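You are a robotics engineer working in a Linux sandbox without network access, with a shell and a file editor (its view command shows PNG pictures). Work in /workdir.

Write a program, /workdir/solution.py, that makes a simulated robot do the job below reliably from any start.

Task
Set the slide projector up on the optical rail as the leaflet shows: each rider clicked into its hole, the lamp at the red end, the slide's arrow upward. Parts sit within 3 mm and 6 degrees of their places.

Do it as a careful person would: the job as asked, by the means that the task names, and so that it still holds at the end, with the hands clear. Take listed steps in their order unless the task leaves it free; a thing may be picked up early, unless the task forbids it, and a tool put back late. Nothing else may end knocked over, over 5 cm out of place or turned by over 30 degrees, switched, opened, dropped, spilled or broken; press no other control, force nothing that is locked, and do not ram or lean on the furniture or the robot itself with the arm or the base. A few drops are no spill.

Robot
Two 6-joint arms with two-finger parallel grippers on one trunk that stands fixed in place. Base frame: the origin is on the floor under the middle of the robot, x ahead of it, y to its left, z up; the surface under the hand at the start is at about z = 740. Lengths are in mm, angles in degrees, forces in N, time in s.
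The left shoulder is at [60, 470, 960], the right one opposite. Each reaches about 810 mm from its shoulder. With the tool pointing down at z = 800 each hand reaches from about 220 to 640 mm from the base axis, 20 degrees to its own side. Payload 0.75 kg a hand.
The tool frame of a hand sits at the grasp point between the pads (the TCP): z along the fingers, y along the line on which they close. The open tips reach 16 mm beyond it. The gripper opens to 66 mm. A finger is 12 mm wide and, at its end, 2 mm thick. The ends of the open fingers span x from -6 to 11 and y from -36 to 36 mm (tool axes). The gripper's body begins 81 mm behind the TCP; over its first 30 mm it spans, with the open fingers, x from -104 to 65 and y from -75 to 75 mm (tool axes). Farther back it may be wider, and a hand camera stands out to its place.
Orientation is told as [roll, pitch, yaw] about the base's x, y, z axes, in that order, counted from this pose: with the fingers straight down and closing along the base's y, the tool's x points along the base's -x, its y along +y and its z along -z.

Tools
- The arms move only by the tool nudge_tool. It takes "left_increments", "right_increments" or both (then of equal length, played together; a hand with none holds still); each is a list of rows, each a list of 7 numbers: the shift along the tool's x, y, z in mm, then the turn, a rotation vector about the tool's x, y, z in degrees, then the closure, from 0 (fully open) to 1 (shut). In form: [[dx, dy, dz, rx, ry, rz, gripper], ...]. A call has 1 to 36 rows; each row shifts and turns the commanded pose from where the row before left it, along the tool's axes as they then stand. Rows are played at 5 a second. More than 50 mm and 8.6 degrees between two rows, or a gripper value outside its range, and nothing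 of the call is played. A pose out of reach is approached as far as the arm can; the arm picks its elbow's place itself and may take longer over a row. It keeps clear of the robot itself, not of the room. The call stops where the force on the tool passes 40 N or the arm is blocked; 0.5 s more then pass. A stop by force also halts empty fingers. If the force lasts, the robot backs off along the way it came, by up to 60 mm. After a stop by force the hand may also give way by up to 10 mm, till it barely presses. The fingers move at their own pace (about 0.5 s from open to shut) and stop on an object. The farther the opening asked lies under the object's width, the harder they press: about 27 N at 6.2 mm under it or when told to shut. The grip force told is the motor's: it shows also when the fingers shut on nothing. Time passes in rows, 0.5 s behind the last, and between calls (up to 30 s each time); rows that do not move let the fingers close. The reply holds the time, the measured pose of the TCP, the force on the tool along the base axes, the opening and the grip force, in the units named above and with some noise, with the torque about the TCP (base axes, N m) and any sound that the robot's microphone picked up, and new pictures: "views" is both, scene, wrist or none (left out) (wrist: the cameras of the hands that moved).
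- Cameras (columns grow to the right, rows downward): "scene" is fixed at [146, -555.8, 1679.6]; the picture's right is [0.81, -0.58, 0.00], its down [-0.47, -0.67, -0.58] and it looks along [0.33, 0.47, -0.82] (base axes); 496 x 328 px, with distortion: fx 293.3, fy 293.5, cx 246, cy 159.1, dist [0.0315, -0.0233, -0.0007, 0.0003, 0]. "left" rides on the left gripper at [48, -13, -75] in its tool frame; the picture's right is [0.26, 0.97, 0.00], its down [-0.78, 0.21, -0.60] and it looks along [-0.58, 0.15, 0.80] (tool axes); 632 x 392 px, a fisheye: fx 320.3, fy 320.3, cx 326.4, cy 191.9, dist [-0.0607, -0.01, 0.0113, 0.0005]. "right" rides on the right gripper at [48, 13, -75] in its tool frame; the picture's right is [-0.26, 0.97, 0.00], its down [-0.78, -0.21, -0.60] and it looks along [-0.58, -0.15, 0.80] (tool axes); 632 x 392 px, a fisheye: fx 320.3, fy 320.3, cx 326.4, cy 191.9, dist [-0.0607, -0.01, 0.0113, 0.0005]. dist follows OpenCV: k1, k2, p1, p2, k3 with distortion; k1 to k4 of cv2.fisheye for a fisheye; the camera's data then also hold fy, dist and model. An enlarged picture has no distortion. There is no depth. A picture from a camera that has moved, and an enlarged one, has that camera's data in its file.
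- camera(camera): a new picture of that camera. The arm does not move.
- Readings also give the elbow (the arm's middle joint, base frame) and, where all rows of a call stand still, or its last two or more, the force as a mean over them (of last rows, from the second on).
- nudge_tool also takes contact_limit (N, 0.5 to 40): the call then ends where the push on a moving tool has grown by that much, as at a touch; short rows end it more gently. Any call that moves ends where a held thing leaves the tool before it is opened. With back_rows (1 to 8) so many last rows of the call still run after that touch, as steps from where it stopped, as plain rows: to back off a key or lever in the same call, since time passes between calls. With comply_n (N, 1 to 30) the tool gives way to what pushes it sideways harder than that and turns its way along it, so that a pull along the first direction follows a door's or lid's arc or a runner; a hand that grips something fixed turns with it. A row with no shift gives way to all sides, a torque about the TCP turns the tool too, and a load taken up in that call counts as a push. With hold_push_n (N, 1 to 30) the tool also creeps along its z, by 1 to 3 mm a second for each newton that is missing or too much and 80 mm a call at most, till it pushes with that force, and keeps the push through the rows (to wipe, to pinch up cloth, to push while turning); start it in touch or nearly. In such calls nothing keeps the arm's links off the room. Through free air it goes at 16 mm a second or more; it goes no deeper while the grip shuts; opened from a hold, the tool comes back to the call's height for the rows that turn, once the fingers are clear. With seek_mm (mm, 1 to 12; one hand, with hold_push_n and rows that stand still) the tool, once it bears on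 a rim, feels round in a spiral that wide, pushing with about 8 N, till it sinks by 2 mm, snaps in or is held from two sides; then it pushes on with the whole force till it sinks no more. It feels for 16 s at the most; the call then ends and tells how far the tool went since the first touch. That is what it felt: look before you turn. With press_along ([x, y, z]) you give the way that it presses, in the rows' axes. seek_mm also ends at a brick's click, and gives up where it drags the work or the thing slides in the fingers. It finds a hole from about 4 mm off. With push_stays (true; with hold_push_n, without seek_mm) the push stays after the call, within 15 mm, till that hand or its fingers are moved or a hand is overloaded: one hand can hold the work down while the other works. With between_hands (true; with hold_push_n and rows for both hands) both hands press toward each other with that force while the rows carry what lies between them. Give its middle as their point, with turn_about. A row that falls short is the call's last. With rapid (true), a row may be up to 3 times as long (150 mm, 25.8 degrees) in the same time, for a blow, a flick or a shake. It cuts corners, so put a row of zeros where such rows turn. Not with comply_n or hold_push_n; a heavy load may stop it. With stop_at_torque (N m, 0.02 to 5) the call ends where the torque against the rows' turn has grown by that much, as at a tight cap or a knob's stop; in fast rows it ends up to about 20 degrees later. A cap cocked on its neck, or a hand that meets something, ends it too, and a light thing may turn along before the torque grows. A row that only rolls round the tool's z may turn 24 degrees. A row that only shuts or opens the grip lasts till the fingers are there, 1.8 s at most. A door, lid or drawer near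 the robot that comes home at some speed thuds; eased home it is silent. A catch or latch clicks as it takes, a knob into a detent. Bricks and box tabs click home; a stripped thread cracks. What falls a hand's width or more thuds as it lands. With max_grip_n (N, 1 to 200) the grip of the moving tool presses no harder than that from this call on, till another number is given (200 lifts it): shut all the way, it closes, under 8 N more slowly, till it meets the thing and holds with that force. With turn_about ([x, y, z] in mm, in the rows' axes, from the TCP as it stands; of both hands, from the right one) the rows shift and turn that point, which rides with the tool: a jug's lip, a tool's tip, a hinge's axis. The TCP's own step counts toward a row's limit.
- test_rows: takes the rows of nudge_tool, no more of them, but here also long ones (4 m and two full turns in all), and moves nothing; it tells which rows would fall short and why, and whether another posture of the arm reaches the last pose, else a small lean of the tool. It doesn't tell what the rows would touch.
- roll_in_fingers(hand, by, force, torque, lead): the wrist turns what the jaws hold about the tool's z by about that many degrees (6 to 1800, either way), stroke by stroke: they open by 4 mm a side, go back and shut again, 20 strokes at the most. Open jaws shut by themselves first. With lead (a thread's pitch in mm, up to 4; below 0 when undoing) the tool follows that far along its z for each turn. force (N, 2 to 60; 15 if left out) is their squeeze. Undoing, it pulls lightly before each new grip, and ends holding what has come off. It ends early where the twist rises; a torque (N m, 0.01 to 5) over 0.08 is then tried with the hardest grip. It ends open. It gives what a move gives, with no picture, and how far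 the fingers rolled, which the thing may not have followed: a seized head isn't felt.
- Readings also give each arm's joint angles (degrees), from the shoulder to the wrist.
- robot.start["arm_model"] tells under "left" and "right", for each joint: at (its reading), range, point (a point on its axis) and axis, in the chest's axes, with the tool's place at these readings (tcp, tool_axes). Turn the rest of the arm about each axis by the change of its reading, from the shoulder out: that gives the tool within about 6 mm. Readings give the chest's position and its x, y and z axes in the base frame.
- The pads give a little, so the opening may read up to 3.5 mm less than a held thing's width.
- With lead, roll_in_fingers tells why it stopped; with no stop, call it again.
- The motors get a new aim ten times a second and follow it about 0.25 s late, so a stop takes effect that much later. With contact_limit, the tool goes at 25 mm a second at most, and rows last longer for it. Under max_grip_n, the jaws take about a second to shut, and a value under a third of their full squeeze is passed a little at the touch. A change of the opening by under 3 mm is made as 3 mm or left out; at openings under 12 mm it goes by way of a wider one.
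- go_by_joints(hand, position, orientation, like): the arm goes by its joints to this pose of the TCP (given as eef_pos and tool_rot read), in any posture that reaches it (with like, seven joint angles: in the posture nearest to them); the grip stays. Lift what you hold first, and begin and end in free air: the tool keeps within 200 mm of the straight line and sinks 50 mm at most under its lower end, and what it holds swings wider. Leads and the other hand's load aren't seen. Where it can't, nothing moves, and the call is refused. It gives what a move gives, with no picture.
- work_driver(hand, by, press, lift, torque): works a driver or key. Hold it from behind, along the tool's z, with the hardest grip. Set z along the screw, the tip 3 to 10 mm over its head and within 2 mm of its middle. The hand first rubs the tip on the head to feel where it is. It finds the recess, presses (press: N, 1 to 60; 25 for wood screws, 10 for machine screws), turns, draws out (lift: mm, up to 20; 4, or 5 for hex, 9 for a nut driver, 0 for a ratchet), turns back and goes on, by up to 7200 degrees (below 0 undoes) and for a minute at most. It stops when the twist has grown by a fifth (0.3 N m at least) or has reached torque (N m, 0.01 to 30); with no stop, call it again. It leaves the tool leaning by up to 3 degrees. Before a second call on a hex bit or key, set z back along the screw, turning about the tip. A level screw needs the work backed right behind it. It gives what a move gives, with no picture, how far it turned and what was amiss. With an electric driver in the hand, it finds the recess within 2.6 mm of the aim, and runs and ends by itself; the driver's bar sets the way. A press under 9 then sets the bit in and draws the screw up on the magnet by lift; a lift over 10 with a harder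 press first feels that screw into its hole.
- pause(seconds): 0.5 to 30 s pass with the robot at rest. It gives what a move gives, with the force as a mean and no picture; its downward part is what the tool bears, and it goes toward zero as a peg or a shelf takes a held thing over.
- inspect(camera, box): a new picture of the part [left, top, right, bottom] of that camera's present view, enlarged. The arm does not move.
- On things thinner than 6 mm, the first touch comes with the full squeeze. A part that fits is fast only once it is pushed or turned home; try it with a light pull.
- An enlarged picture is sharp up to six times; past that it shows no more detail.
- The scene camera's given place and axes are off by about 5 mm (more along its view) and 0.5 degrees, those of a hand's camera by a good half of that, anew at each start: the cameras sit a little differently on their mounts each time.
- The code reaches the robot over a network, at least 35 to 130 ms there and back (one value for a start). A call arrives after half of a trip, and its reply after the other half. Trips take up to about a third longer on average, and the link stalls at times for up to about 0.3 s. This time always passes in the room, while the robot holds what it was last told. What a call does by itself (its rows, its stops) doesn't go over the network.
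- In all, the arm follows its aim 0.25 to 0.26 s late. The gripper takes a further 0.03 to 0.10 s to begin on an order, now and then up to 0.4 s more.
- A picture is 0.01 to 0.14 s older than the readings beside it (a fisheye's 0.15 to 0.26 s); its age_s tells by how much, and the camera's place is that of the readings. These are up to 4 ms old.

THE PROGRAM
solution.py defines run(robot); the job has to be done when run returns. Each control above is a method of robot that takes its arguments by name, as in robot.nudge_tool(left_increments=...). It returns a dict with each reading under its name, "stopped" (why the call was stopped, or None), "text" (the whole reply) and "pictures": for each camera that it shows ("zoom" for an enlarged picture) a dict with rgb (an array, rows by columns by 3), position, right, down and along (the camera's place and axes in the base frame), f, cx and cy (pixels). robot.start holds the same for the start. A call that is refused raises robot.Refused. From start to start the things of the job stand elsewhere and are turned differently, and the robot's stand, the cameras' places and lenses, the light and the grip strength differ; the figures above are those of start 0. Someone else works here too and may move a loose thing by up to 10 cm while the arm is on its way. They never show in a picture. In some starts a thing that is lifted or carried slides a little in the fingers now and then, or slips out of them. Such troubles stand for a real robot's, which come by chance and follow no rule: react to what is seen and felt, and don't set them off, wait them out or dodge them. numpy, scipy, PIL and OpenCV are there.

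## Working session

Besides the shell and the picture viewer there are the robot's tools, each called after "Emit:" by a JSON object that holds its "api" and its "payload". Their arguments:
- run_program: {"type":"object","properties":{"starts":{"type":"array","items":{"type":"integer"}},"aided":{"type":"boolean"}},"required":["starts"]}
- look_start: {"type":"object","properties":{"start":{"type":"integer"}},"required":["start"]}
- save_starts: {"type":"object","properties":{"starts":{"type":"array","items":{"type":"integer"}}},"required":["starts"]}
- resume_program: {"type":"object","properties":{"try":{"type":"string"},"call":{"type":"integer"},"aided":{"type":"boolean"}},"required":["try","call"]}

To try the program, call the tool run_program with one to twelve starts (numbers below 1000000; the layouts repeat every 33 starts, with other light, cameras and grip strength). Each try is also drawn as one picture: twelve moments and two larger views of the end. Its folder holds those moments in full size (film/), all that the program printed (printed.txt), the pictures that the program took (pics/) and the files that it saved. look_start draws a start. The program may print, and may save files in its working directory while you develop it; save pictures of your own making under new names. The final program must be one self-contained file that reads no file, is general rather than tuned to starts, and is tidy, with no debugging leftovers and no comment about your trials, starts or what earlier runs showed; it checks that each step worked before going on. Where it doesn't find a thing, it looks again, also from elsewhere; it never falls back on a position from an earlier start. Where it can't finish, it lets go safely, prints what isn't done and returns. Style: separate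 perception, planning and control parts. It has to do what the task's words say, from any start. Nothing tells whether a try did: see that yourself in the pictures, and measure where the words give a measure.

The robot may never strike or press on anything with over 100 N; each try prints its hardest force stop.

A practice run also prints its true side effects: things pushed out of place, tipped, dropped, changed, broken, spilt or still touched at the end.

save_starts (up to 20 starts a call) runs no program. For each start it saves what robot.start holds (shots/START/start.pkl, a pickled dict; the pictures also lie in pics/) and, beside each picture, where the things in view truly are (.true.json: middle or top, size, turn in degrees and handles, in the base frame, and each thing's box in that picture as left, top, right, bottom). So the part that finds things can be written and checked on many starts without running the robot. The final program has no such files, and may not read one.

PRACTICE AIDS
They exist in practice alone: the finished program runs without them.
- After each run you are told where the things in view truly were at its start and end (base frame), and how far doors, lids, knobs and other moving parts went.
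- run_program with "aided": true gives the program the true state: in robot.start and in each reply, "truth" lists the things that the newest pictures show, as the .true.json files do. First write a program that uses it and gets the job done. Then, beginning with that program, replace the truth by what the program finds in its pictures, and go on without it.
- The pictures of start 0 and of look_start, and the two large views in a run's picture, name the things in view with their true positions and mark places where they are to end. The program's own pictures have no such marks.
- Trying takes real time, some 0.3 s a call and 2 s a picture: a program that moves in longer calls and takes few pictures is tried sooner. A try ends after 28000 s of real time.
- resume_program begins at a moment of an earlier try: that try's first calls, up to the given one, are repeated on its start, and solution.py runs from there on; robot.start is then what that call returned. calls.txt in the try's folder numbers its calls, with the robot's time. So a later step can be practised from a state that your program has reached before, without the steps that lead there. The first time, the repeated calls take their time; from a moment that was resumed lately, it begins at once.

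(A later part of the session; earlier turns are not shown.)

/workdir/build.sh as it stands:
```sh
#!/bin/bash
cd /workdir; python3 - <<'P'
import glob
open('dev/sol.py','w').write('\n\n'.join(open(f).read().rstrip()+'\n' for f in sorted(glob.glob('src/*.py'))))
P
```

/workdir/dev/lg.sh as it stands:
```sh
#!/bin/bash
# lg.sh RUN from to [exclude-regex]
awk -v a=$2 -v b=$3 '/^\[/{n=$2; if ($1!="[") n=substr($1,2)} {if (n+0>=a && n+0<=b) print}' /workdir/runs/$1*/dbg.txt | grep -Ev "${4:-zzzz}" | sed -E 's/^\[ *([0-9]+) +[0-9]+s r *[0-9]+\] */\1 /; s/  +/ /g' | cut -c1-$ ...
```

```bash
cd /workdir; cat dev/hooks.py dev/aided.py; cat mk.sh mka.sh; cat dev/t31.py; cat dev/rp.py
```

```text
# ---- dev hooks ----
import pickle as _pk, time as _tm, traceback as _tb
np.set_printoptions(precision=1, suppress=True, linewidth=200)
_S = {'n': 0, 'calls': 0, 't0': _tm.time(), 'link': None, 'log': [], 'depth': 0}
def _p(*a): print('[%4d %4.0fs r%4.0f]' % (_S['calls'], _S['link'].readings['time_s'] if _S['link'] else 0, _tm.time() - _S['t0']), *a, flush=True, file=_S['f'])
def _wrap(cls, name, before=None, after=None):
    g = globals(); f = getattr(cls, name) if cls else g[name]
    def w(*a, **k):
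        if before: before(*a, **k)
        r = f(*a, **k)
        if after: after(r, *a, **k)
        return r
    setattr(cls, name, w) if cls else g.__setitem__(name, w)
def _call(r, link, tool, **k):
    _S['calls'] += 1; _S['link'] = link
    if r.get('truth'): _S['truth'] = r['truth']
    for l in r['text'].split('\n'):
        if l.startswith('heard'): _p('   ', l[:100])
    if r.get('stopped'): _p('    STOP', str(r['stopped'])[:90], *[(h, r[h + '_joint angles'], r[h + '_eef_pos'], r[h + '_ft_force']) for h in ('left', 'right') if h + '_increments' in k])
    if _tm.time() - _S['t0'] > 4000 or link.readings['time_s'] > 2000 or _S.get('troubles', 0) > 14: raise SystemExit('WATCHDOG')
_wrap(Link, 'call', after=_call)
def _view(r, v, data, eye):
    v.number = _S['calls']; v.items = []
    _S['log'].append(('view', v.number, eye.arm.name, {a: b for a, b in eye.arm.link.readings.items() if a.startswith(('left', 'right'))}, {a: b for a, b in data.items() if a != 'rgb'}, eye.arm.offsets.copy(), eye.grey))
_wrap(View, '__init__', after=_view)
def _name(shape): return next((k.name for k in (RAIL, RIDER, LAMP, HOLDER, SCREEN, FILTER, CONDENSER, SLIDE, OBJECTIVE) if k.shape is shape), 'assembly')
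def _draw(v, shape, frame, others=()):
    B = inverse(v.camera); _, px, n, sp = visible_edges(v, shape, B @ frame, [(s, B @ f) for s, f in others])
    _S['log'].append(('draw', v.number, px.astype(np.float32), (n[:, ::-1] * [-1, 1] * np.maximum(sp[:, None] * .2, .5)).astype(np.float32)))
def _match(f, v, shape, frame, spread, others=()):
    k = next((k for k in (RAIL, RIDER, LAMP, HOLDER, SCREEN, FILTER, CONDENSER, SLIDE, OBJECTIVE) if k.shape is shape), None)
    _p('    match #%d %s sup %.2f n %d' % (v.number, _name(shape), f.support, f.count), 'col %.2f' % colour_share(v, k, f.frame, others) if k else '', step_between(frame, f.frame)); _draw(v, shape, f.frame, others)
    _S['log'].append(('match', v.number, k.name if k else (shape.low, shape.high, shape.edges.astype(np.float32)), frame, spread, [(s.low, s.high, g) for s, g in others], f.frame, f.support))
_wrap(View, 'match', after=_match)
def _rec(r, v, kind, place, *a):
    _p('  recognise #%d %s %.2f' % (v.number, kind.name, r[0]), apply(r[1], kind.shape.middle), 'tilt %.0f' % angle_between(r[1][:3, 2], EZ)); _draw(v, kind.shape, r[1])
_wrap(None, 'recognise', after=_rec)
def _hold(h, F): T = F @ h.grasp; return '%s pinch %d slant %.0f q %s' % (h.arm.name, (h.part.kind.pinches + [h.pinch]).index(h.pinch), -np.sign(T[2, 0]) * angle_between(T[:3, 2], -EZ), np.rint(h.arm.links.solve(T)).astype(int))
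def _plan(l, scene, part, arms, goals, held=None):
    if l.stop is None: return _p('plan', part.kind.name, 'no goals')
    _p('plan', part.kind.name, part.middle, 'held' if held else '', '%.1f' % l.cost, _hold(l.hold, part.frame), '->', l.stop.seat.name if l.stop.seat else l.stop.frame[:3, 3], '' if l.stop in goals else 'HALT', _hold(l.hold, l.stop.frame))
_wrap(None, 'plan_carry', after=_plan)
_wrap(RailPlanner, 'next_move', after=lambda m, p: _p('railplan', p.start, 'berth', p.berth(), *([] if m is None else ['to', m[1][-1][:2, 3], round(heading(m[1][-1][:3, 0])), _hold(m[0], m[1][0]), _hold(m[0], m[1][-1]), [b.middle for b in m[2]]])))
_wrap(Handler, 'grip', after=lambda r, h, hold: _p('  gripped %.1f' % hold.arm.opening, 'pad', apply(hold.grasp, PAD)))
def _miss(h, goal): a = h.mover.hold.arm; return apply(a.pose, h.tip) - goal, 'F', np.array(a.reading('ft_force'))
_wrap(Fitter, 'offer', after=lambda r, h, goal, entry, slope: _p('  offer', 'IN' if h.height_over(goal) < entry - 2.5 else 'MISS', *_miss(h, goal), 'spot', r - goal))
_wrap(None, 'next_probe', after=lambda r, m: m and _p('  probe', r, np.array(m).tolist()))
_wrap(Fitter, 'press', before=lambda f, h: _p('press', h.part.seat.name, 'gap %.1f' % h.part.gap, _hold(h, h.part.frame)))
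_wrap(Scout, 'is_in_seat', after=lambda r, s, a, p: _p('  audit', p.seat.name, r, 'LEANS' * bool(p.leans)))
_wrap(Fitter, 'push_home', after=lambda r, h, goal: _p('  home', r, *_miss(h, goal)))
_wrap(Fitter, 'confirm', after=lambda r, h, arm, part: _p('SEATED', part.seat.name, 'gap %.1f' % part.gap, 'clicked' * part.clicked))
_wrap(Arm, 'inch', after=lambda r, a, pt, tg, *x, **k: _p('      inch z%.1f' % tg[2], apply(a.pose, pt) - tg, 'F', np.array(a.reading('ft_force'))))
def _tr(r, a, frames, pace=45, rest=0):
    _S['log'].append(('travel', _S['calls'], a.name, a.aim.copy(), a.joints, a.joints_for(frames[-1]), a.joints_for(frames[-2]) if len(frames) > 1 else _S['q0'], a.closure))
    _p('      travel', a.pose[:3, 3] - frames[-1][:3, 3], '%.1f' % length(step_between(a.pose, frames[-1])[3:]), 'slack', a.slack.round(2).tolist())
_wrap(Arm, 'travel', before=lambda a, *x, **k: _S.__setitem__('q0', a.joints), after=_tr)
_wrap(Arm, 'set_fingers', after=lambda r, a, o: _p('      fingers %.0f -> %.1f' % (o, a.opening)))
def _ti(self, *a):
    Exception.__init__(self, *a); _S['troubles'] = _S.get('troubles', 0) + 1; _p('TROUBLE', *a)
Trouble.__init__ = _ti
_wrap(Scene, 'put', after=lambda r, s, part, frame, *a: _p('PUT', part.kind.name, apply(frame, part.kind.shape.middle), 'tilt %.0f' % angle_between(frame[:3, 2], EZ), *([part.seat.name, step_between(part.frame, frame), 'gap %.1f' % part.gap] if part.seat else [])))
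_wrap(Arm, 'lean', after=lambda r, a, fs, pt, *x, **k: _p('      lean', fs, apply(a.pose, pt), 'F', np.array(a.reading('ft_force'))))
def _surveyed(r, s):
    _p('surveyed', [a.offsets for a in s.arms], '%.1f' % s.calibration.table, 'lost', [p.kind.name for p in s.scene.parts if p.lost])
    _pk.dump((vars(s.scene.ground), s.scene.rail.frame, [None if p.lost else p.frame for p in s.scene.parts], [(a.offsets, a.eye.grey) for a in s.arms]), open('scene.pkl', 'wb'))
_wrap(Scout, 'survey', after=_surveyed)
_persist = Builder.persist
def _per(self, step, *a):
    def st(*a):
        try: return step(*a)
        except (ValueError, cv2.error): _p('ERROR', _tb.format_exc()); _S['troubles'] = _S.get('troubles', 0) + 2; raise
    return _persist(self, st, *a)
Builder.persist = _per
_run = run
def run(robot):
    _S['f'] = open('dbg.txt', 'w')
    try: _run(robot)
    except BaseException: print(_tb.format_exc()[-700:]); _p(_tb.format_exc())
    print('troubles', _S.get('troubles', 0), 'calls', _S['calls'])
    _S['f'].close()
    _pk.dump((robot.start, _S['log']), open('log.pkl', 'wb'))


# ---- aided hooks: truth log and fault injection ----
_LAY = {0: [425.0, -17.0, -151.0], 1: [422.0, 2.0, 164.0], 2: [486.0, -27.0, 82.0], 3: [476.0, -41.0, -86.0], 4: [428.0, -72.0, 12.0], 5: [425.0, 4.0, -91.0], 6: [551.0, -36.0, -100.0], 7: [504.0, -81.0, -69.0], 8: [478.0, -2.0, 162.0], 9: [465.0, -39.0, -88.0], 10: [573.0, 23.0, -92.0], 11: [480.0, -29.0, -92.0], 12: [440.0, -11.0, -178.0], 13: [433.0, -127.0, 141.0], 14: [416.0, -43.0, 139.0], 15: [534.0, 7.0, -171.0], 16: [500.0, 25.0, -91.0], 17: [428.0, -33.0, -89.0], 18: [427.0, -57.0, 146.0], 19: [413.0, -39.0, 84.0], 20: [500.0, 14.0, -80.0], 21: [525.0, 11.0, 13.0], 22: [455.0, -21.0, -95.0], 23: [539.0, 40.0, -132.0], 24: [537.0, 11.0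, -84.0], 25: [471.0, 64.0, 160.0], 26: [487.0, 4.0, 51.0], 27: [472.0, 7.0, -92.0], 28: [470.0, -30.0, -96.0], 29: [474.0, -94.0, 173.0], 30: [428.0, 67.0, 1.0], 31: [516.0, 11.0, 180.0], 32: [496.0, -35.0, -93.0]}

_NAMES = {'grey rider': [(x, 41) for x in HOLES], 'green lamp house': [(HOLES[0] + 1, 86)], 'black mount holder': [(x, 78) for x in HOLES[1:4]], 'white screen': [(HOLES[4], 96)],
          'yellow filter': [(HOLES[0] + 21, 107)], 'blue condenser lens': [(HOLES[1], 107)], 'orange arrow slide': [(HOLES[2], 107)], 'red projection lens': [(HOLES[3], 107)]}
def _state(cams=('scene',)):
    things = {}
    for cam in cams:
        for t in _S['link'].call('camera', camera=cam).get('truth') or []: things[t['name'], tuple(t['centre'])] = t
    rail = next((t for t in things.values() if t['name'] == 'optical rail'), None)
    if rail is None: return []
    riders = np.array([t['centre'][:2] for t in things.values() if t['name'] == 'grey rider' and 780 < t['centre'][2] < 784] + [rail['centre'][:2]]) - rail['centre'][:2]
    F = pose(turn(EZ * rail['yaw']), (*rail['centre'][:2], 740)); loc = riders @ F[:2, :2]
    F = F @ spin(z=np.degrees(loc[:, 0] @ loc[:, 1] / (loc[:, 0] @ loc[:, 0] + 3000)))
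    out = []
    for t in things.values():
        p = apply(inverse(F), t['centre']) if 'centre' in t else None
        for i, (x, z) in enumerate(_NAMES.get(t['name'], [])):
            if length(p - (x, 0, z)) < 25: out.append((t['name'].split()[-1][:3] + str(int(np.argmin(abs(np.array(HOLES) - x))) + 1), p - (x, 0, z), t.get('tilt', 0), t.get('foot_top_z')))
    return sorted(out, key=lambda e: e[0][3])
def _show(tag, st): _p('TRUE', tag, len(st), *['%s %s t%s' % (n, d, t) for n, d, t, f in st if length(d[:2]) > 1.6 or abs(d[2]) > .4 or t % 90])
_wrap(Fitter, 'confirm', after=lambda r, h, arm, part: _show(part.seat.name, _state()))
_fly = Mover.fly
def _fly2(self, arm, frame, opening):
    h = self.hold
    job = next((j for j in _S['inject'] if h and h.arm is arm and j[0] == h.part.kind.name), None)
    if job is None: return _fly(self, arm, frame, opening)
    _S['inject'].remove(job)
    load = apply(inverse(h.grasp), h.part.kind.shape.corners)
    frames = route(arm, Obstacles(self.scene, h.part), frame, np.vstack([gripper_skin(arm.opening), *load]))
    arm.travel(frames[:max(1, int(job[1] * len(frames)))])
    arm.set_fingers(min(66, h.width + 10)); arm.set_fingers(0); _S['troubles'] = _S.get('troubles', 0) - 1
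    _p('INJECT', job, arm.pose[:3, 3], *[(t['centre'], t['tilt']) for t in arm.link.call('camera', camera='scene').get('truth') or [] if t['name'].split()[-1] == job[0].split()[-1]])
    raise Trouble('injected drop')
Mover.fly = _fly2
_check = Builder.check
def _check2(self):
    for job in [j for j in _S['inject'] if j[0] == 'tilt']:
        _S['inject'].remove(job)
        part = next(p for p in self.scene.parts if p.kind is FILTER)
        if part.seat:
            part.presses = job[1]; _p('INJECT', job); self.fitter.press(plan_press(self.scene, part, self.arms)); part.presses = 0
    return _check(self)
Builder.check = _check2
_build = Builder.build
def _build2(self):
    link = _S['link'] = self.arms[0].link
    rail = next(t for t in link.robot.start['truth'] if t['name'] == 'optical rail')
    n = min(_LAY, key=lambda n: length(np.array(_LAY[n]) - [*rail['centre'][:2], rail['yaw']]))
    _S['inject'] = list(_INJECT.get(n, [])); _p('LAYOUT', n, _S['inject'])
    r = _build(self)
    self.withdraw()
    st = _state(); _show('END', st); print('END', len(st), *['%s %s t%s' % (n, d, t) for n, d, t, f in st if length(d[:2]) > 1.6 or abs(d[2]) > .4 or t % 90])
    for name, d, t, f in st:
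        if name[:3] == 'rid' and d[2] > .4:
            i = int(name[3]) - 1
            part = self.scene.occupant(self.scene.seats[5 + i if i in (0, 4) else 10 + i])
            if part:
                part.presses = 3; _p('EXTRA PRESS', name); self.fitter.press(plan_press(self.scene, part, self.arms))
    return r
Builder.build = _build2
#!/bin/bash
cd /workdir; ./build.sh; cat dev/sol.py dev/hooks.py > solution.py
#!/bin/bash
# aided build with injection config $1
cd /workdir; ./build.sh; cat dev/sol.py dev/hooks.py dev/aided.py > solution.py; echo "_INJECT = ${1:-{\}}" >> solution.py; python3 -c "import ast;ast.parse(open('solution.py').read())"; tail -1 solution.py
from rp import *
import re
ims=[]
for d in sorted(glob.glob(f'../runs/{sys.argv[1]}')):
    R=Run(d.split('/')[2]); L=open(d+'/dbg.txt').read().split('\n')
    for i,l in enumerate(L):
        m=re.match(r'\[ *(\d+).*SEATED rider at station (\d)',l)
        if not m: continue
        n=int(m[1]); t=re.search(r'rid%s \[(.*?)\] t(\d+)'%m[2],L[i+1]); v=R.view(n); A=R.matches(n)[0]
        O=[(A.shape,A.fit)]
        f=v.match(RIDER_SHAPE,A.fit,[1,1,2,2,2,2],O); s=step_between(A.fit,f.frame)
        lev=pose(turn(EZ*heading(A.fit[:3,0])),A.fit[:3,3]); s2=step_between(lev,f.frame)
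        sd=np.sqrt(np.diag(np.linalg.inv(f.information+1e-3*np.eye(6))))
        print(d[-3:],m[2],'true t'+(t[2] if t else '0'),'rel',s[3:5],'%.1f'%length(s[3:5]),'abs',s2[3:5],'%.1f'%length(s2[3:5]),'z %.1f'%s[2],'sd',sd[3:5],'sup %.2f'%f.support)
        if t and int(t[2])>=2: ims.append(cv2.resize(overlay(v,[(RIDER_SHAPE,f.frame,O)]),(480,480)))
ims=ims[:6]
cv2.imwrite('../tmp/a.png',np.vstack([np.hstack(ims[:3]),np.hstack(ims[3:6])]))
"""replay of hook logs"""
from replay import *
class Run:
    def __init__(s,pat):
        s.d=glob.glob(f'/workdir/runs/{pat}*')[0]; s.start,s.log=pickle.load(open(s.d+'/log.pkl','rb'))
        s.link=Link(Fake(s.start)); s.arms={h:Arm(s.link,h) for h in('left','right')}
        s.views={e[1]:e for e in s.log if e[0]=='view'}
        pics=[f for f in sorted(glob.glob(s.d+'/pics/*.png'),key=lambda f:int(f.split('/')[-1].split('_')[0])) if not f.split('/')[-1].startswith('000') and 'scene' not in f]
        s.pics=dict(zip(s.views,pics))
    def view(s,n):
        _,_,h,r,d,o,g=s.views[n]; a=s.arms[h]; s.link.readings=r; a.offsets=o; a.eye.grey=g
        return View(dict(d,rgb=cv2.imread(s.pics[n])[...,::-1]),a.eye)
    def matches(s,n):
        R=[]
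        for e in s.log:
            if e[0]=='match' and e[1]==n:
                if isinstance(e[2],str): sh=next(k.shape for k in KINDS.values() if k.name==e[2])
                else: sh=Shape([]); sh.low,sh.high,sh.edges=e[2][0],e[2][1],e[2][2].astype(float)
                O=[]
                for l,h,g in e[5]: o=Shape([]); o.low,o.high=l,h; O.append((o,g))
                R.append(types.SimpleNamespace(shape=sh,frame=e[3],spread=e[4],others=O,fit=e[6],support=e[7],name=e[2] if isinstance(e[2],str) else 'assembly'))
        return R
def overlay(v,items,k=1,box=None,gain=1):
    im=np.clip(v.rgb[...,::-1]*float(gain),0,255).astype(np.uint8); o=np.zeros(2)
    if box: im=im[box[1]:box[3],box[0]:box[2]]; o=np.array(box[:2])
    im=cv2.resize(im,None,fx=k,fy=k,interpolation=cv2.INTER_CUBIC); B=inverse(v.camera)
    for j,(sh,F,O) in enumerate(items):
        _,px,n,sp=visible_edges(v,sh,B@F,[(a,B@b) for a,b in O]); c=[(0,255,0),(0,0,255),(255,0,255),(0,255,255)][j%4]
        for p,t in zip(px-o,n[:,::-1]*[-1,1]*np.maximum(sp[:,None]*.15,.5)):
            a,b=((p-t+.5)*k-.5)*16,((p+t+.5)*k-.5)*16; cv2.line(im,tuple(map(int,a)),tuple(map(int,b)),c,1,cv2.LINE_AA,4)
    return im
np.set_printoptions(precision=2,suppress=True,linewidth=200)
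```

```bash
cd /workdir; ./build.sh; cp dev/sol.py solution.py; cd dev; python3 t31.py '028*' | cut -c1-130
```

```text
165 1 true t0 rel [ 0.04 -0.45] 0.4 abs [ 0.17 -0.47] 0.5 z 0.4 sd [0.18 0.32] sup 0.90
165 2 true t0 rel [ 0.13 -0.16] 0.2 abs [ 0.13 -0.36] 0.4 z -0.3 sd [0.17 0.31] sup 0.96
165 3 true t1 rel [ 1.12 -1.15] 1.6 abs [ 1.09 -1.58] 1.9 z 0.3 sd [0.29 0.21] sup 0.93
165 4 true t0 rel [-0.55  0.35] 0.7 abs [-0.41  0.34] 0.5 z 0.1 sd [0.18 0.32] sup 0.89
165 5 true t1 rel [-0.3   0.24] 0.4 abs [-0.3   0.29] 0.4 z 0.1 sd [0.19 0.34] sup 0.87
172 2 true t0 rel [ 0.18 -0.49] 0.5 abs [ 0.19 -0.13] 0.2 z -0.3 sd [0.32 0.23] sup 0.89
172 3 true t2 rel [ 1.14 -2.42] 2.7 abs [ 1.04 -2.24] 2.5 z 0.8 sd [0.42 0.25] sup 0.93
172 4 true t0 rel [0.08 0.57] 0.6 abs [-0.05  0.35] 0.4 z -0.4 sd [0.18 0.32] sup 0.93
172 5 true t0 rel [-0.15 -0.13] 0.2 abs [-0.34 -0.2 ] 0.4 z 0.2 sd [0.29 0.22] sup 0.95
177 1 true t0 rel [ 0.18 -0.68] 0.7 abs [ 0.15 -0.71] 0.7 z 0.2 sd [0.18 0.32] sup 0.81
177 2 true t1 rel [0.26 0.62] 0.7 abs [0.27 0.68] 0.7 z -0.2 sd [0.32 0.22] sup 0.89
177 3 true t2 rel [ 0.28 -1.43] 1.5 abs [ 0.23 -1.54] 1.6 z 0.1 sd [0.32 0.23] sup 0.85
177 4 true t1 rel [-0.16 -0.08] 0.2 abs [-0.52 -0.36] 0.6 z -0.3 sd [0.19 0.35] sup 0.86
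177 5 true t1 rel [ 0.37 -0.37] 0.5 abs [ 0.31 -0.85] 0.9 z -0.3 sd [0.3  0.22] sup 0.88
190 1 true t0 rel [-0.03 -0.6 ] 0.6 abs [-0.26 -0.66] 0.7 z 0.3 sd [0.18 0.33] sup 0.91
190 2 true t2 rel [ 0.75 -2.08] 2.2 abs [ 0.61 -2.24] 2.3 z 0.3 sd [0.31 0.22] sup 0.92
190 3 true t4 rel [ 1.46 -4.13] 4.4 abs [ 1.46 -4.21] 4.5 z 0.6 sd [0.32 0.22] sup 0.93
190 3 true t3 rel [ 2.33 -0.28] 2.3 abs [ 2.61 -1.34] 2.9 z -0.2 sd [0.2  0.34] sup 0.93
190 3 true t3 rel [ 2.1  -0.34] 2.1 abs [ 2.39 -1.37] 2.8 z -0.2 sd [0.2  0.37] sup 0.89
190 3 true t3 rel [ 1.99 -0.39] 2.0 abs [ 2.19 -1.37] 2.6 z -0.3 sd [0.2  0.35] sup 0.92
190 4 true t1 rel [0.92 0.86] 1.3 abs [1.03 0.5 ] 1.1 z -0.0 sd [0.19 0.34] sup 0.86
190 5 true t0 rel [ 0.3  -0.23] 0.4 abs [ 0.29 -0.1 ] 0.3 z 0.5 sd [0.19 0.32] sup 0.88
191 1 true t1 rel [-0.53 -0.32] 0.6 abs [-0.47 -0.33] 0.6 z 0.6 sd [0.2  0.35] sup 0.84
191 2 true t0 rel [ 0.36 -0.33] 0.5 abs [-0.03 -0.3 ] 0.3 z -0.4 sd [0.19 0.34] sup 0.88
191 3 true t0 rel [ 0.29 -0.25] 0.4 abs [ 0.27 -0.09] 0.3 z -0.0 sd [0.3  0.22] sup 0.93
191 4 true t0 rel [-0.   -0.21] 0.2 abs [ 0.17 -0.29] 0.3 z 0.1 sd [0.18 0.33] sup 0.88
191 5 true t1 rel [-0.77 -0.37] 0.9 abs [-0.68 -0.68] 1.0 z 0.1 sd [0.29 0.21] sup 0.96
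192 1 true t1 rel [ 0.75 -0.14] 0.8 abs [ 0.72 -0.13] 0.7 z 0.7 sd [0.2  0.32] sup 0.81
192 2 true t0 rel [-0.01 -0.08] 0.1 abs [-0.07 -0.04] 0.1 z -0.2 sd [0.19 0.33] sup 0.89
192 3 true t1 rel [ 0.76 -0.31] 0.8 abs [ 0.65 -0.23] 0.7 z 0.2 sd [0.31 0.22] sup 0.86
192 4 true t0 rel [-0.03  0.39] 0.4 abs [-0.11  0.39] 0.4 z 0.3 sd [0.18 0.33] sup 0.91
192 5 true t0 rel [0.21 0.09] 0.2 abs [0.16 0.16] 0.2 z 0.3 sd [0.18 0.36] sup 0.89
193 1 true t1 rel [ 0.12 -1.78] 1.8 abs [ 0.14 -1.9 ] 1.9 z 0.5 sd [0.2  0.34] sup 0.85
193 2 true t0 rel [0.24 0.14] 0.3 abs [ 0.17 -0.62] 0.6 z -0.7 sd [0.19 0.33] sup 0.85
193 3 true t0 rel [ 0.2  -0.43] 0.5 abs [ 0.3  -0.78] 0.8 z -0.2 sd [0.32 0.22] sup 0.90
193 4 true t1 rel [ 0.22 -0.3 ] 0.4 abs [ 0.74 -0.71] 1.0 z 0.3 sd [0.19 0.33] sup 0.95
193 5 true t0 rel [ 0.25 -0.44] 0.5 abs [ 0.53 -0.44] 0.7 z -0.1 sd [0.98 1.75] sup 0.96
194 1 true t2 rel [ 0.11 -1.67] 1.7 abs [ 0.32 -1.71] 1.7 z 1.1 sd [0.2  0.33] sup 0.88
194 2 true t2 rel [ 0.86 -2.69] 2.8 abs [ 0.91 -2.44] 2.6 z 0.1 sd [0.31 0.22] sup 0.92
194 3 true t0 rel [-0.15  1.03] 1.0 abs [0.15 0.15] 0.2 z -2.0 sd [0.33 0.24] sup 0.95
194 4 true t0 rel [0.27 0.46] 0.5 abs [0.43 0.53] 0.7 z 0.2 sd [0.19 0.34] sup 0.89
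194 5 true t0 rel [ 0.12 -0.44] 0.5 abs [ 0.14 -0.4 ] 0.4 z 0.5 sd [1.57 1.71] sup 0.98
195 1 true t1 rel [0.03 0.46] 0.5 abs [-0.28  0.52] 0.6 z 0.8 sd [0.19 0.32] sup 0.91
195 2 true t0 rel [-0.04 -0.3 ] 0.3 abs [-0.05  0.02] 0.1 z -0.2 sd [0.18 0.33] sup 0.90
195 3 true t2 rel [-0.24  0.81] 0.8 abs [-0.35  0.94] 1.0 z 0.4 sd [1.34 1.94] sup 0.96
195 4 true t0 rel [ 0.6  -0.02] 0.6 abs [0.17 0.28] 0.3 z -0.4 sd [0.19 0.35] sup 0.84
195 5 true t1 rel [-0.33  0.06] 0.3 abs [-0.35  0.03] 0.4 z 0.2 sd [0.31 0.22] sup 0.91
196 1 true t0 rel [ 0.22 -0.18] 0.3 abs [0.53 0.01] 0.5 z 0.5 sd [0.2  0.33] sup 0.87
196 2 true t0 rel [ 0.47 -0.43] 0.6 abs [ 0.54 -0.09] 0.5 z -0.4 sd [0.31 0.22] sup 0.92
196 3 true t1 rel [ 0.51 -0.48] 0.7 abs [ 0.88 -0.2 ] 0.9 z -0.0 sd [0.32 0.24] sup 0.93
196 4 true t0 rel [ 0.16 -0.22] 0.3 abs [0.33 0.24] 0.4 z -0.5 sd [0.19 0.34] sup 0.83
196 5 true t1 rel [-0.02 -0.31] 0.3 abs [-0.05 -0.36] 0.4 z 0.3 sd [0.19 0.37] sup 0.81
197 1 true t1 rel [ 0.99 -1.21] 1.6 abs [ 0.81 -1.16] 1.4 z 0.9 sd [0.2  0.34] sup 0.81
197 2 true t1 rel [ 0.85 -1.08] 1.4 abs [ 0.6  -0.94] 1.1 z 0.2 sd [0.3  0.22] sup 0.89
197 3 true t1 rel [ 0.7  -0.45] 0.8 abs [ 0.57 -0.21] 0.6 z -0.2 sd [0.32 0.24] sup 0.91
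197 4 true t2 rel [0.81 1.89] 2.1 abs [0.89 2.04] 2.2 z 0.6 sd [0.27 0.2 ] sup 0.94
197 5 true t1 rel [0.24 1.31] 1.3 abs [0.16 1.37] 1.4 z 0.5 sd [0.19 0.36] sup 0.87
221 1 true t1 rel [ 0.55 -0.61] 0.8 abs [ 0.7  -0.43] 0.8 z 0.7 sd [0.19 0.33] sup 0.85
221 2 true t0 rel [0.06 0.12] 0.1 abs [0.17 0.1 ] 0.2 z -0.4 sd [0.18 0.32] sup 0.90
221 3 true t0 rel [0.35 0.32] 0.5 abs [ 0.42 -0.15] 0.4 z -0.8 sd [1.39 1.54] sup 0.95
221 4 true t0 rel [0.54 0.12] 0.6 abs [ 0.61 -0.3 ] 0.7 z -0.1 sd [0.19 0.33] sup 0.90
221 5 true t0 rel [0.42 0.45] 0.6 abs [0.39 0.55] 0.7 z 0.4 sd [0.19 0.35] sup 0.91
```

```bash
cd /workdir; for d in runs/028*; do echo $d $(grep 'TRUE END' $d/dbg.txt | cut -c20-400); done
```

```text
runs/028_start165 TRUE END 14 hou1 [ 7.5 -0.2 1. ] t7 fil1 [ 9.5 1. -2. ] t8 rid1 [ 1.5 -0.2 2. ] t5 hol3 [ 0.5 -0.2 0. ] t1 sli3 [ 0.5 -0.2 0. ] t1 rid3 [ 0.5 -0.2 0. ] t1 scr5 [-0.5 -0.7 0. ] t1 rid5 [0.5 0.3 0. ] t1
runs/028_start172 TRUE END 11 hol3 [-1.5 -0.9 1. ] t2 sli3 [-3.5 -0.9 1. ] t2 rid3 [-0.5 0.1 1. ] t2
runs/028_start177 TRUE END 13 hol2 [-0.5 0.2 0. ] t1 len2 [-1.5 1.2 0. ] t1 rid2 [0.5 0.2 0. ] t1 hol3 [-0.5 -0.2 0. ] t1 sli3 [-1.5 0.8 0. ] t1 rid3 [0.5 0.8 0. ] t1
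runs/028_start190 TRUE END 14 fil1 [ 0.5 -0.7 0. ] t1 hol2 [-0.5 -1.3 1. ] t1 len2 [-0.5 -1.3 1. ] t1 rid2 [ 0.5 -0.2 1. ] t1 hol3 [-1.5 -1.6 1. ] t2 sli3 [-1.5 -1.6 1. ] t2 rid3 [-0.5 -0.6 1. ] t2
runs/028_start191 TRUE END 14 fil1 [-0.1 -0.2 0. ] t1 scr5 [0.3 0. 0. ] t1 rid5 [0.3 0. 0. ] t1
runs/028_start192 TRUE END 14 fil1 [-0.5 0.7 0. ] t1
runs/028_start193 TRUE END 14 hou1 [0.4 0.1 0. ] t1 fil1 [ 0.5 -0.3 0. ] t1 rid1 [-0.6 0.1 0. ] t1
runs/028_start194 TRUE END 14 hou1 [-1.5 0. -0. ] t1 fil1 [-1.5 -0.4 -0. ] t1 rid1 [-0.5 0. -0. ] t1 hol2 [-1.5 -0.4 1. ] t1 len2 [-1.5 -0.4 1. ] t1 rid2 [-0.5 -0.4 1. ] t1 hol3 [-0.5 -0.6 -0. ] t1 sli3 [-0.5 -0.6 -0. ] t1 rid3 [-0.5 -0.6 -0. ] t1
runs/028_start195 TRUE END 14 fil1 [-0.5 0.2 -0. ] t1 hol3 [0.5 1.2 1. ] t1 sli3 [0.5 2.2 1. ] t1 rid3 [0.5 0.2 1. ] t1
runs/028_start196 TRUE END 14
runs/028_start197 TRUE END 14 hou1 [-0.5 -0.3 -0. ] t1 fil1 [-0.5 -0.7 -0. ] t1 rid1 [ 0.5 -0.3 -0. ] t1 hol2 [-0.5 -0.6 -0. ] t1 len2 [-1.5 -0.5 -0. ] t1 rid2 [ 0.5 0.4 -0. ] t1 hol3 [ 0.5 -0.7 -0. ] t1 sli3 [ 0.5 -0.7 -0. ] t1 rid3 [ 0.5 0.3 -0. ] t1 hol4 [-1.5 0.1 1. ] t1 len4 [-2.5 0.1 1. ] t1 rid4 [-0.5 0.1 1. ] t1
runs/028_start221 TRUE END 14 fil1 [-0.6 -0.7 0. ] t1
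```

```bash
cd /workdir; for s in 190 194 197 172; do echo == $s; awk '/EXTRA PRESS/{f=1} f' runs/028_start$s/dbg.txt | grep -v 'travel\|fingers' | cut -c19-150 | grep -v 'inch z9\|inch z89\|match' | head -38; done
```

```text
== 190
 EXTRA PRESS rid2
 press blue lens at station 2 gap 1.2 left pinch 16 slant 11 q [ 49  33  76   8  63 -46]
       inch z882.6 [ 0.2  1.  -0. ] F [-3.1  3.2  0.3]
       inch z877.6 [ 0.5  0.9 -0.9] F [ 0.9 -1.1  2.5]
       inch z873.6 [-0.5  0.4  0.5] F [-1.4  2.5  2.6]
       lean 14.4 [382.   55.  873.5] F [ 2.3 -3.5 14.2]
       lean 24.0 [381.8  58.7 872.8] F [-0.5  2.5 21.4]
       lean 33.56 [382.1  61.6 872.2] F [-3.1  2.7 26.5]
       lean 36.86 [381.9  62.3 872. ] F [ 0.3 -1.2 32.8]
       lean 2 [381.8  62.5 873. ] F [ 0.4 -1.   1.6]
 PUT blue lens [383.4  52.8 848.8] tilt 0 blue lens at station 2 [ 0.2  0.6  1.6  0.3  0.1 -0.2] gap 1.6
 SEATED blue lens at station 2 gap 1.6 
 TRUE blue lens at station 2 14 fil1 [ 0.5 -0.7  0. ] t1 hol2 [-1.5 -0.3  1. ] t2 len2 [-1.5 -1.3  1. ] t2 rid2 [-0.5 -0.3  1. ] t2 
 EXTRA PRESS rid3
 press slide at station 3 gap 2.3 right pinch 16 slant 11 q [ 53  41  61   7  69 -37]
 TROUBLE the slide has shifted
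 Traceback (most recent call last):
y", line 2539, in run
t)
^^
y", line 2457, in run
.build()
y", line 2604, in _build2
 3; _p('EXTRA PRESS', name); self.fitter.press(plan_press(self.scene, part, self.arms))
                             ~~~~~~~~~~~~~~~~~^^^^^^^^^^^^^^^^^^^^^^^^^^^^^^^^^^^^^^^^^
y", line 2472, in w

y", line 2233, in press
, part, spread_at(part.twist, [5, 5, 5, 2, 2, 2]))
^^^^^^^^^^^^^^^^^^^^^^^^^^^^^^^^^^^^^^^^^^^^^^^^^^
y", line 1968, in sight
f"the {part.kind.name} has shifted")
: the slide has shifted

== 194
 EXTRA PRESS rid2
 press blue lens at station 2 gap 1.2 right pinch 16 slant 11 q [ 49  34  73   8  64 -45]
       inch z881.1 [ 1.9  0.6 -0. ] F [0.2 1.  1.1]
       inch z876.1 [ 1.3 -0.1  1.2] F [-3.4 -4.6 -0.9]
       inch z872.1 [1.5 2.2 2.8] F [-3.9 -6.4  0.6]
       lean 14.4 [394.  -46.  872.2] F [-2.3 -3.3 12. ]
       lean 24.0 [394.6 -48.2 871.1] F [ 0.5  1.9 21.8]
       lean 32 [394.7 -50.  870.7] F [-0.9 -1.6 28.2]
       lean 34.28 [394.8 -52.2 870.4] F [-4.2 -4.2 29.9]
       lean 2 [395.1 -50.9 871.6] F [-0.1 -0.3  4.9]
 PUT blue lens [393.3 -48.8 847.6] tilt 0 blue lens at station 2 [-0.1  0.2  0.7  0.4 -0.2  0.2] gap 0.7
 SEATED blue lens at station 2 gap 0.7 
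 TRUE blue lens at station 2 14 hou1 [-1.5  0.  -0. ] t1 fil1 [-1.5 -0.4 -0. ] t1 rid1 [-0.5  0.  -0. ] t1 hol3 [-0.5 -0.6 -0. ] t1 
== 197
 EXTRA PRESS rid4
 press red lens at station 4 gap 1.5 right pinch 16 slant 11 q [ 50  36  70  -7  82 140]
       inch z880.5 [0.2 0.  0. ] F [0.5 0.7 2.5]
       inch z875.5 [-0.2 -0.3 -0.3] F [-2.6 -2.7  0.4]
       inch z871.5 [0.2 0.7 0.4] F [-2.5 -2.7  2.4]
       lean 14.4 [ 395.6 -116.3  871.7] F [-1.  -0.6 11.6]
       lean 24.0 [ 396.  -116.7  870.8] F [ 1.1  0.2 20.3]
       lean 34.22 [ 396.3 -115.7  870.2] F [ 2.2  2.3 31.7]
       lean 34.4 [ 396.5 -115.2  870.1] F [ 2.4  3.1 35.6]
       lean 2 [ 396.3 -115.2  870.6] F [0.3 0.5 5. ]
 PUT red lens [ 396.  -120.3  846.9] tilt 1 red lens at station 4 [ 0.4  0.1  1.5  0.9 -0.2 -0.5] gap 1.5
 SEATED red lens at station 4 gap 1.5 
 TRUE red lens at station 4 14 hou1 [-0.5 -0.3 -0. ] t1 fil1 [-0.5 -0.7 -0. ] t1 rid1 [ 0.5 -0.3 -0. ] t1 hol2 [-0.5 -0.6 -0. ] t1 l
== 172
 EXTRA PRESS rid3
 press slide at station 3 gap 1.3 right pinch 16 slant 11 q [ 44  29  83   9  61 -51]
       inch z881.9 [-0.2  1.3  1. ] F [ 0.4 -0.1  3.3]
       inch z876.9 [-0.3 -0.1 -1.7] F [-4.3 -3.6  0.3]
       inch z872.9 [-0.2  0.1  1.4] F [-4.1 -3.3  1.2]
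       lean 14.4 [401.9 -96.4 872.1] F [ 0.2 -0.3 11. ]
       lean 24.0 [ 402.8 -100.   871. ] F [-1.7 -2.4 21.5]
       lean 32 [ 403.5 -104.   870.6] F [-5.4 -4.7 29.1]
       lean 33.74 [ 403.7 -104.8  870.4] F [-2.6 -1.9 30.6]
       lean 2 [ 403.7 -104.8  871.4] F [-3.5 -3.2  0.4]
 PUT slide [402.7 -99.1 847.3] tilt 0 slide at station 3 [-0.2 -0.2  1.   0.2  0.2  0.2] gap 1.0
 SEATED slide at station 3 gap 1.0 
 TRUE slide at station 3 11
```

```bash
cd /workdir; cat src/55_haul.py; for d in runs/02[2-8]*; do f=$d/dbg.txt; [ -f $f ] || f=$d/printed.txt; grep -n 'STOP.*left the tool' $f | cut -d: -f1 | while read n; do echo "${d#runs/} $(head -$n $f | grep '\] plan' | tail -1 | cut -c19-60) | $(sed -n ${n}p $f | sed 's/.*left the tool//' | sed 's/\[[^]]*\], //' | cut -c1-70) | $(tail -n +$n $f | grep -m1 'PUT' | cut -c19-75)"; done; done
```

```text
def rail_points(places, points):
    """Where points of the rail lie on the table, for rail places given as x, y and yaw."""
    turned = np.exp(1j * np.radians(places[..., 2:])) * (np.array(points)[:, :2] @ [1, 1j])
    return places[..., None, :2] + np.stack([turned.real, turned.imag], -1)


class RailPlanner:
    """Finds a place for the rail at which both arms reach their seats, and the moves that take it there."""

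    FEET = [(x, y) for x in (-136, -104, 104, 136) for y in (-60, 60)]
    ENDS = [(x, y) for x in (-165, 165) for y in (-15, 15)]
    OUTLINE = FEET + ENDS + [(x, y) for x in (-120, -60, 0, 60, 120) for y in (-22, 22)]

    def __init__(self, scene, arms):
        self.scene, self.arms, ground = scene, arms, scene.ground
        self.start = np.array([*scene.rail.frame[:2, 3], heading(scene.rail.frame[:3, 0])])
        self.floor, self.air = (depth_in(mask) - depth_in(~mask) for mask in (
            ground.top & (ground.boards + ground.strange == 0), ground.strange == 0))
        self.gaps = {part: clear_of([part.corners]) for part in scene.loose()
                     if length(part.middle[:2] - self.start[:2]) < 380}

    def frame(self, place):
        return pose(turn(EZ * place[2]), (*place[:2], self.scene.ground.table))

    def squeeze(self, places, margin=22):
        rooms = (GROUND.at(room, rail_points(places, points)).min(-1)
                 for room, points in ((self.floor, self.FEET), (self.air, self.ENDS)))
        return sum((np.maximum(margin - room, 0) / 8) ** 2 for room in rooms)

    def in_the_way(self, places):
        """For each loose part nearby, whether it is in the way of the rail at each place."""
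        outline = rail_points(places, self.OUTLINE)
        return {part: GROUND.at(gap, outline).min(-1) < 14 for part, gap in self.gaps.items()}

    def stretch(self, places):
        """How far the arms have to stretch to bring each part to its seat."""
        cost, parts = 0, self.scene.loose()
        for seat in self.scene.seats:
            if not self.scene.is_done(seat):
                arms = {nearest_arm(self.arms, part.middle) for part in parts if part.kind is seat.kind} or self.arms
                spots = rail_points(places, [seat.frame[:3, 3]])
                reach = np.min([length(spots[..., 0, :] - arm.links.shoulder[:2]) for arm in arms], axis=0)
                cost = cost + (np.maximum(reach - 500, 0) / 100) ** 2
        return cost + (np.maximum(100 - GROUND.at(depth_in(self.scene.ground.top), rail_points(places, self.ENDS)), 0)
                       .max(-1) / 25) ** 2

    def berth(self):
        """The best place for the rail, or None where a move would not pay."""
        places = np.stack(np.meshgrid(np.arange(340, 560, 8), np.arange(-200, 201, 8), np.arange(0, 360, 10)), -1)
        places = places[self.squeeze(places) < 0.1]
        costs = self.stretch(places) + 0.3 * sum(self.in_the_way(places).values())
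        costs += abs(wrap(places[:, 2] - self.start[2])) / 90
        if len(places) == 0 or self.stretch(self.start) + 20 * self.squeeze(self.start, -4) < costs.min() + 4:
            return None
        return places[costs.argmin()].astype(float)

    def next_move(self):
        """The hold, the rail's poses and the parts to clear for the next move; None if it stays."""
        berth = self.berth()
        if berth is None:
            return None
        middle = (self.start[:2] + berth[:2]) / 2
        spots = [self.start[:2], berth[:2]]
        for lure in (middle, *(arm.links.shoulder[:2] for arm in self.arms)):
            appeal = np.minimum(np.minimum(self.floor + 16, self.air), 182) - length(GROUND.places - lure) / 5
            spots.append(GROUND.places[np.unravel_index(
                np.where(length(GROUND.places - middle) < 150, appeal, -np.inf).argmax(), GROUND.size)])
        yaws = [self.start[2], *(berth[2] + np.arange(0, 360, 30))]
        nodes = np.array([(*spot, yaw) for spot in spots for yaw in yaws])
        steps = nodes - nodes[:, None]
        steps[..., 2] = wrap(steps[..., 2])
        paths = nodes[:, None, None] + steps[:, :, None] * np.linspace(0.1, 1, 10)[:, None]
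        blockers = {part: hits.any(-1) for part, hits in self.in_the_way(paths).items()}
        links = np.where(abs(steps[..., 2]) > 125, np.inf, 3 + self.squeeze(paths).sum(-1) / 2 + length(steps) / 200)
        links += sum(hits * (1.5 if part.kind is RIDER else 12) for part, hits in blockers.items())

        rail, frames = self.scene.rail, np.array([self.frame(node) for node in nodes])
        holds = [hold for hold in holds_of(rail, self.arms) if hold.grasp[2, 2] < -0.75]
        costs = hold_costs(holds, frames, Obstacles(self.scene, rail)) + [hold.cost / 2 for hold in holds]
        rolls = np.array([hold.arm.links.solve(frames @ hold.grasp)[:, 5] for hold in holds]).T
        pairs = np.where(abs(rolls - rolls[:, None]) < 175, costs + costs[:, None], np.inf)
        links += pairs.min(2)
        to_go = np.where((nodes == berth).all(1), 0, np.inf)
        for _ in range(3):
            to_go = np.minimum(to_go, (links + to_go).min(1))
        end = (links[0] + to_go).argmin()
        if not links[0, end] + to_go[end] < 200:
            return None
        count = int(length(steps[0, end] / [12, 12, 5])) + 2
        return (holds[pairs[0, end].argmin()],
                [self.frame(self.start + share * steps[0, end]) for share in np.linspace(0, 1, count)],
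                [part for part, hits in blockers.items() if hits[0, end]])
022_start5  plan rider [295.9 162.  784. ] held 0.1 l | ; the commanded pose is now the measured one | 
023_start112  plan rider [ 337.8 -241.   811.9] held 0. | ; the commanded pose is now th ('right', [299.3, -179.4, 939.3], [1.3, | 
026_start132  plan rider [ 513.5 -288.4  796.5] held 0. | ; the commanded pose is now the ('right', [484.2, -295.4, 850.0], [-2. |  PUT rider [ 385.8 -308.8  767.7] tilt 180
026_start135  plan rider [264.2 147.2 757. ]  6.2 left  | ; the commanded pose is now the  ('left', [323.8, 306.5, 812.4], [2.6, |  PUT rider [317.5 304.2 767.8] tilt 0
027_start149  plan rider [379.4 181.6 781.9] held 5.9 l | ; the commanded pose is now the  ('left', [435.2, 111.4, 829.9], [-2.1 |  PUT rider [387.2 125.  755.7] tilt 90
027_start188  plan rider [487.9 271.  795.3] held 0.0 l | ; the commanded pose is now the  ('left', [466.8, 231.3, 835.9], [-0.7 |  PUT rider [452.8 246.3 769.3] tilt 0
027_start188  plan rider [ 566.5 -225.4  768.5]  0.2 ri | ; the commanded pose is now the ('right', [566.5, -214.8, 808.5], [2.1 |  PUT rider [ 567.  -224.8  768.3] tilt 0
027_start188  plan lamp [780.3 313.7 766.1]  8.8 left p | ; the commanded pose is now the  ('left', [738.6, 309.2, 819.4], [-4.4 |  PUT lamp [780.6 309.6 766.9] tilt 90
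028_start177  plan lamp [525.2 182.6 792.5] held 5.7 le | ; the commanded pose is now the  ('left', [524.4, 158.8, 859.8], [-0.1 |  PUT lamp [495.1 176.3 765.2] tilt 90
028_start177  plan red lens [ 538.7 -386.4  797.8] held | ; the commanded pose is now th ('right', [359.3, -143.6, 941.8], [-0.4 | 
028_start194  plan rider [ 316.6 -357.8  786.8] held 0. | ; the commanded pose is now the ('right', [368.1, -301.1, 842.3], [0.9 |  PUT rider [ 344.6 -313.1  765.2] tilt 20
```

```bash
cd /workdir; sed -n 1,75p src/25_eye.py; echo; W=170 dev/lg.sh 028_start165 0 9999 'travel|inch|lean|fingers' 2>/dev/null | tail -42 | cut -c1-130
```

```text
class View(Picture):
    """A picture of a hand camera, with the arm's posture at that moment."""

    def __init__(self, data, eye):
        super().__init__(data)
        self.eye, self.joints = eye, eye.arm.joints
        cover_fingers(self, eye.mount, eye.arm.opening)

    @property
    def camera(self):
        return self.eye.arm.links.forward(self.joints + self.eye.arm.offsets) @ self.eye.mount

    def colours_at(self, points):
        """The colours at these points (base frame), counted from the table's, and which are in view."""
        colours, seen = self.sample(self.colours, apply(inverse(self.camera), points))
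        return colours - self.eye.grey, seen

    def match(self, shape, frame, spread, others=()):
        """Fits a shape that is expected at this pose; poses are told in the base frame."""
        camera = self.camera
        back = inverse(camera)
        expected, others = back @ frame, [(other, back @ other_frame) for other, other_frame in others]
        spread = np.diag(np.square(spread)) if np.ndim(spread) == 1 else spread
        middle = apply(expected, shape.middle)
        aside = (np.eye(3) - np.outer(unit(middle), unit(middle))) @ expected[:3, :3] @ np.hstack(
            [np.eye(3), np.radians(np.cross(np.eye(3), shape.middle)).T])
        gain = spread @ aside.T @ np.linalg.inv(aside @ spread @ aside.T + 0.1 * np.eye(3))
        scale = np.repeat([1, np.radians(shape.radius)], 3)
        sizes, ways = np.linalg.eigh((spread - gain @ aside @ spread) * np.outer(scale, scale))
        counts = [min(int(np.sqrt(size) * 0.7), most) for size, most in zip(sizes[4:], (1, 4))]
        tries = [expected @ step_pose(ways[:, 4:] @ (np.sqrt(sizes[4:]) * steps * 2.5 / np.add(counts, 0.7)) / scale)
                 for steps in itertools.product(*(range(-count, count + 1) for count in counts))]
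        reach = np.degrees(np.arctan2(2.2 * np.sqrt(np.trace(aside @ spread @ aside.T)), length(middle)))
        starts = [expected]
        for _, tried, slide in search_shape(self.shrunk(1.6 * length(middle)), shape, tries, min(reach, 12), others):
            spot = apply(tried, shape.middle)
            starts.append(tried @ step_pose(gain @ (slide @ spot - spot)))
        fits = [fit_shape([self], shape, start, spread, others, length(middle) / 70, expected) for start in starts]
        steps = [step_between(expected, fit.frame) for fit in fits]
        best = fits[np.argmax([fit.support * fit.count / (fit.count + 6) - 0.003 * step @ np.linalg.solve(spread, step)
                               for fit, step in zip(fits, steps)])]
        best.frame = camera @ best.frame
        return best


class Eye:
    """The camera on one hand."""

    def __init__(self, arm):
        self.arm = arm
        data = arm.link.robot.start["pictures"][arm.name]
        self.lens = Picture(data)
        nominal = inverse(arm.read_pose) @ camera_pose(data)
        found = find_camera_mount(self.lens, nominal, arm.opening)
        self.mount = nominal if found is None else found
        self.grey = np.array([5.0, 0.0, 0.0])

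    @property
    def pose(self):
        return self.arm.pose @ self.mount

    def glance(self):
        return View(self.arm.link.call("camera", camera=self.arm.name)["pictures"][self.arm.name], self)

    def study(self, points, margin):
        """An enlarged picture of these points with a margin in mm."""
        seen = apply(inverse(self.pose), np.reshape(points, (-1, 3)))
        pixels = np.clip(self.lens.project(seen), 0, self.lens.size)
        half = np.ptp(pixels, axis=0).max() / 2 + margin * self.lens.focal / length(seen).mean()
        half = np.clip(half, 50, self.lens.size.min() / 2)
        middle = np.clip((pixels.min(0) + pixels.max(0)) / 2, half, self.lens.size - half)
        box = np.rint([*(middle - half), *(middle + half)]).astype(int).tolist()
        return View(self.arm.link.call("inspect", camera=self.arm.name, box=box)["pictures"]["zoom"], self)



772 SEATED yellow filter at station 1 gap 1.3 
773 TRUE yellow filter at station 1 14 hou1 [ 7.5 -0.2 1. ] t7 fil1 [ 9.5 1. -2. ] t8 rid1 [ 1.5 -0.2 2. ] t5 hol3 [ 0.5 -0.2 0. ]
775 match #775 assembly sup 0.66 n 724 [ 1.2 0.6 -0.2 -0.1 -0.3 7.6]
775 match #775 assembly sup 0.66 n 725 [ 1.3 0.4 -0.1 -0.1 -0.3 -0.4]
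775 match #775 assembly sup 0.66 n 725 [ 1.3 0.2 -0.1 -0.2 -0.3 -8.4]
775 match #775 rail sup 0.84 n 51 col 0.00 [-0.5 -0.2 0.3 -0. 0. 0.1]
775 match #775 assembly sup 0.29 n 1450 [-11.8 -11.8 0.5 -0.5 -0.1 -7.8]
775 match #775 rail sup 0.28 n 199 col 0.00 [ 0.6 -0.3 0.4 0.2 -0.3 -0.2]
775 match #775 assembly sup 0.32 n 1236 [ 0.2 -22. 10.9 -2.2 -1. 4.5]
775 match #775 rail sup 0.26 n 181 col 0.00 [-0. 0. -0.4 -0.1 -0.6 0.2]
775 match #775 assembly sup 0.26 n 1217 [-7.5 2.5 -0.7 -0.7 0.4 1.2]
775 match #775 rail sup 0.26 n 165 col 0.00 [ 0.4 0.2 -0.5 0.1 0.3 -0. ]
777 match #777 assembly sup 0.59 n 885 [-0.2 -0.3 0.2 -0.5 0.4 7.8]
777 match #777 assembly sup 0.59 n 885 [-0.3 -0.3 0.2 -0.5 0.5 -0.2]
777 match #777 assembly sup 0.59 n 885 [-0.4 -0.3 0.2 -0.4 0.5 -8.1]
777 match #777 rail sup 0.84 n 142 col 0.00 [ 0.3 -0.4 0.9 0. -0.2 -0.2]
778 match #778 lamp sup 0.44 n 83 col 0.59 [5.4 3.6 1.8 1. 1.4 1.5]
778 audit lamp at station 1 True 
779 match #779 holder sup 0.87 n 101 col 0.88 [-0.2 -1.8 -0.2 0. -0.3 0. ]
779 audit holder at station 4 True 
780 match #780 holder sup 0.91 n 74 col 0.59 [0.3 1.6 0.7 0.6 0.7 0.5]
780 audit holder at station 3 True 
781 match #781 holder sup 0.92 n 102 col 0.94 [-0.3 1.5 1. -0.3 0.6 0.1]
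781 audit holder at station 2 True 
782 match #782 screen sup 0.96 n 15 col 0.50 [-0.5 -0. 0.7 0.4 0.1 -0.7]
782 audit screen at station 5 True 
783 match #783 yellow filter sup 0.53 n 30 col 0.39 [-1.2 0.1 -0.8 0.1 -1.3 -0.8]
783 audit yellow filter at station 1 True 
784 match #784 blue lens sup 0.88 n 62 col 0.76 [-0. -1. 1.8 0.7 -0.5 0.2]
784 audit blue lens at station 2 True 
785 match #785 slide sup 0.88 n 33 col 0.31 [ 0.6 -0.4 2.5 0.1 0.6 0.5]
785 audit slide at station 3 True 
786 match #786 red lens sup 0.92 n 61 col 0.81 [ 0.4 -0.7 1.2 0.2 -0.3 -0.2]
786 audit red lens at station 4 True 
788 TRUE END 14 hou1 [ 7.5 -0.2 1. ] t7 fil1 [ 9.5 1. -2. ] t8 rid1 [ 1.5 -0.2 2. ] t5 hol3 [ 0.5 -0.2 0. ] t1 sli3 [ 0.5 -0.2 0. 
788 EXTRA PRESS rid1
790 match #790 lamp sup 0.86 n 91 col 0.93 [1.9 2.3 1.3 0.2 6.8 0.2]
806 match #806 assembly sup 0.63 n 324 [ 1.1 2.5 -0.8 -0.7 -0.5 -1.1]
806 match #806 lamp sup 0.86 n 89 col 0.92 [ 0.3 -0.3 0.3 0.7 -0.1 1.5]
806 PUT lamp [364.2 42.9 827.2] tilt 1 lamp at station 1 [ 0.3 -0.3 0.3 0.7 -0.1 1.5] gap 0.3
806 SEATED lamp at station 1 gap 0.3 
807 TRUE lamp at station 1 14 fil1 [0.5 1. 0. ] t1 hol3 [ 0.5 -0.2 0. ] t1 sli3 [ 0.5 -0.2 0. ] t1 rid3 [ 0.5 -0.2 0. ] t1 scr5 [-
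```

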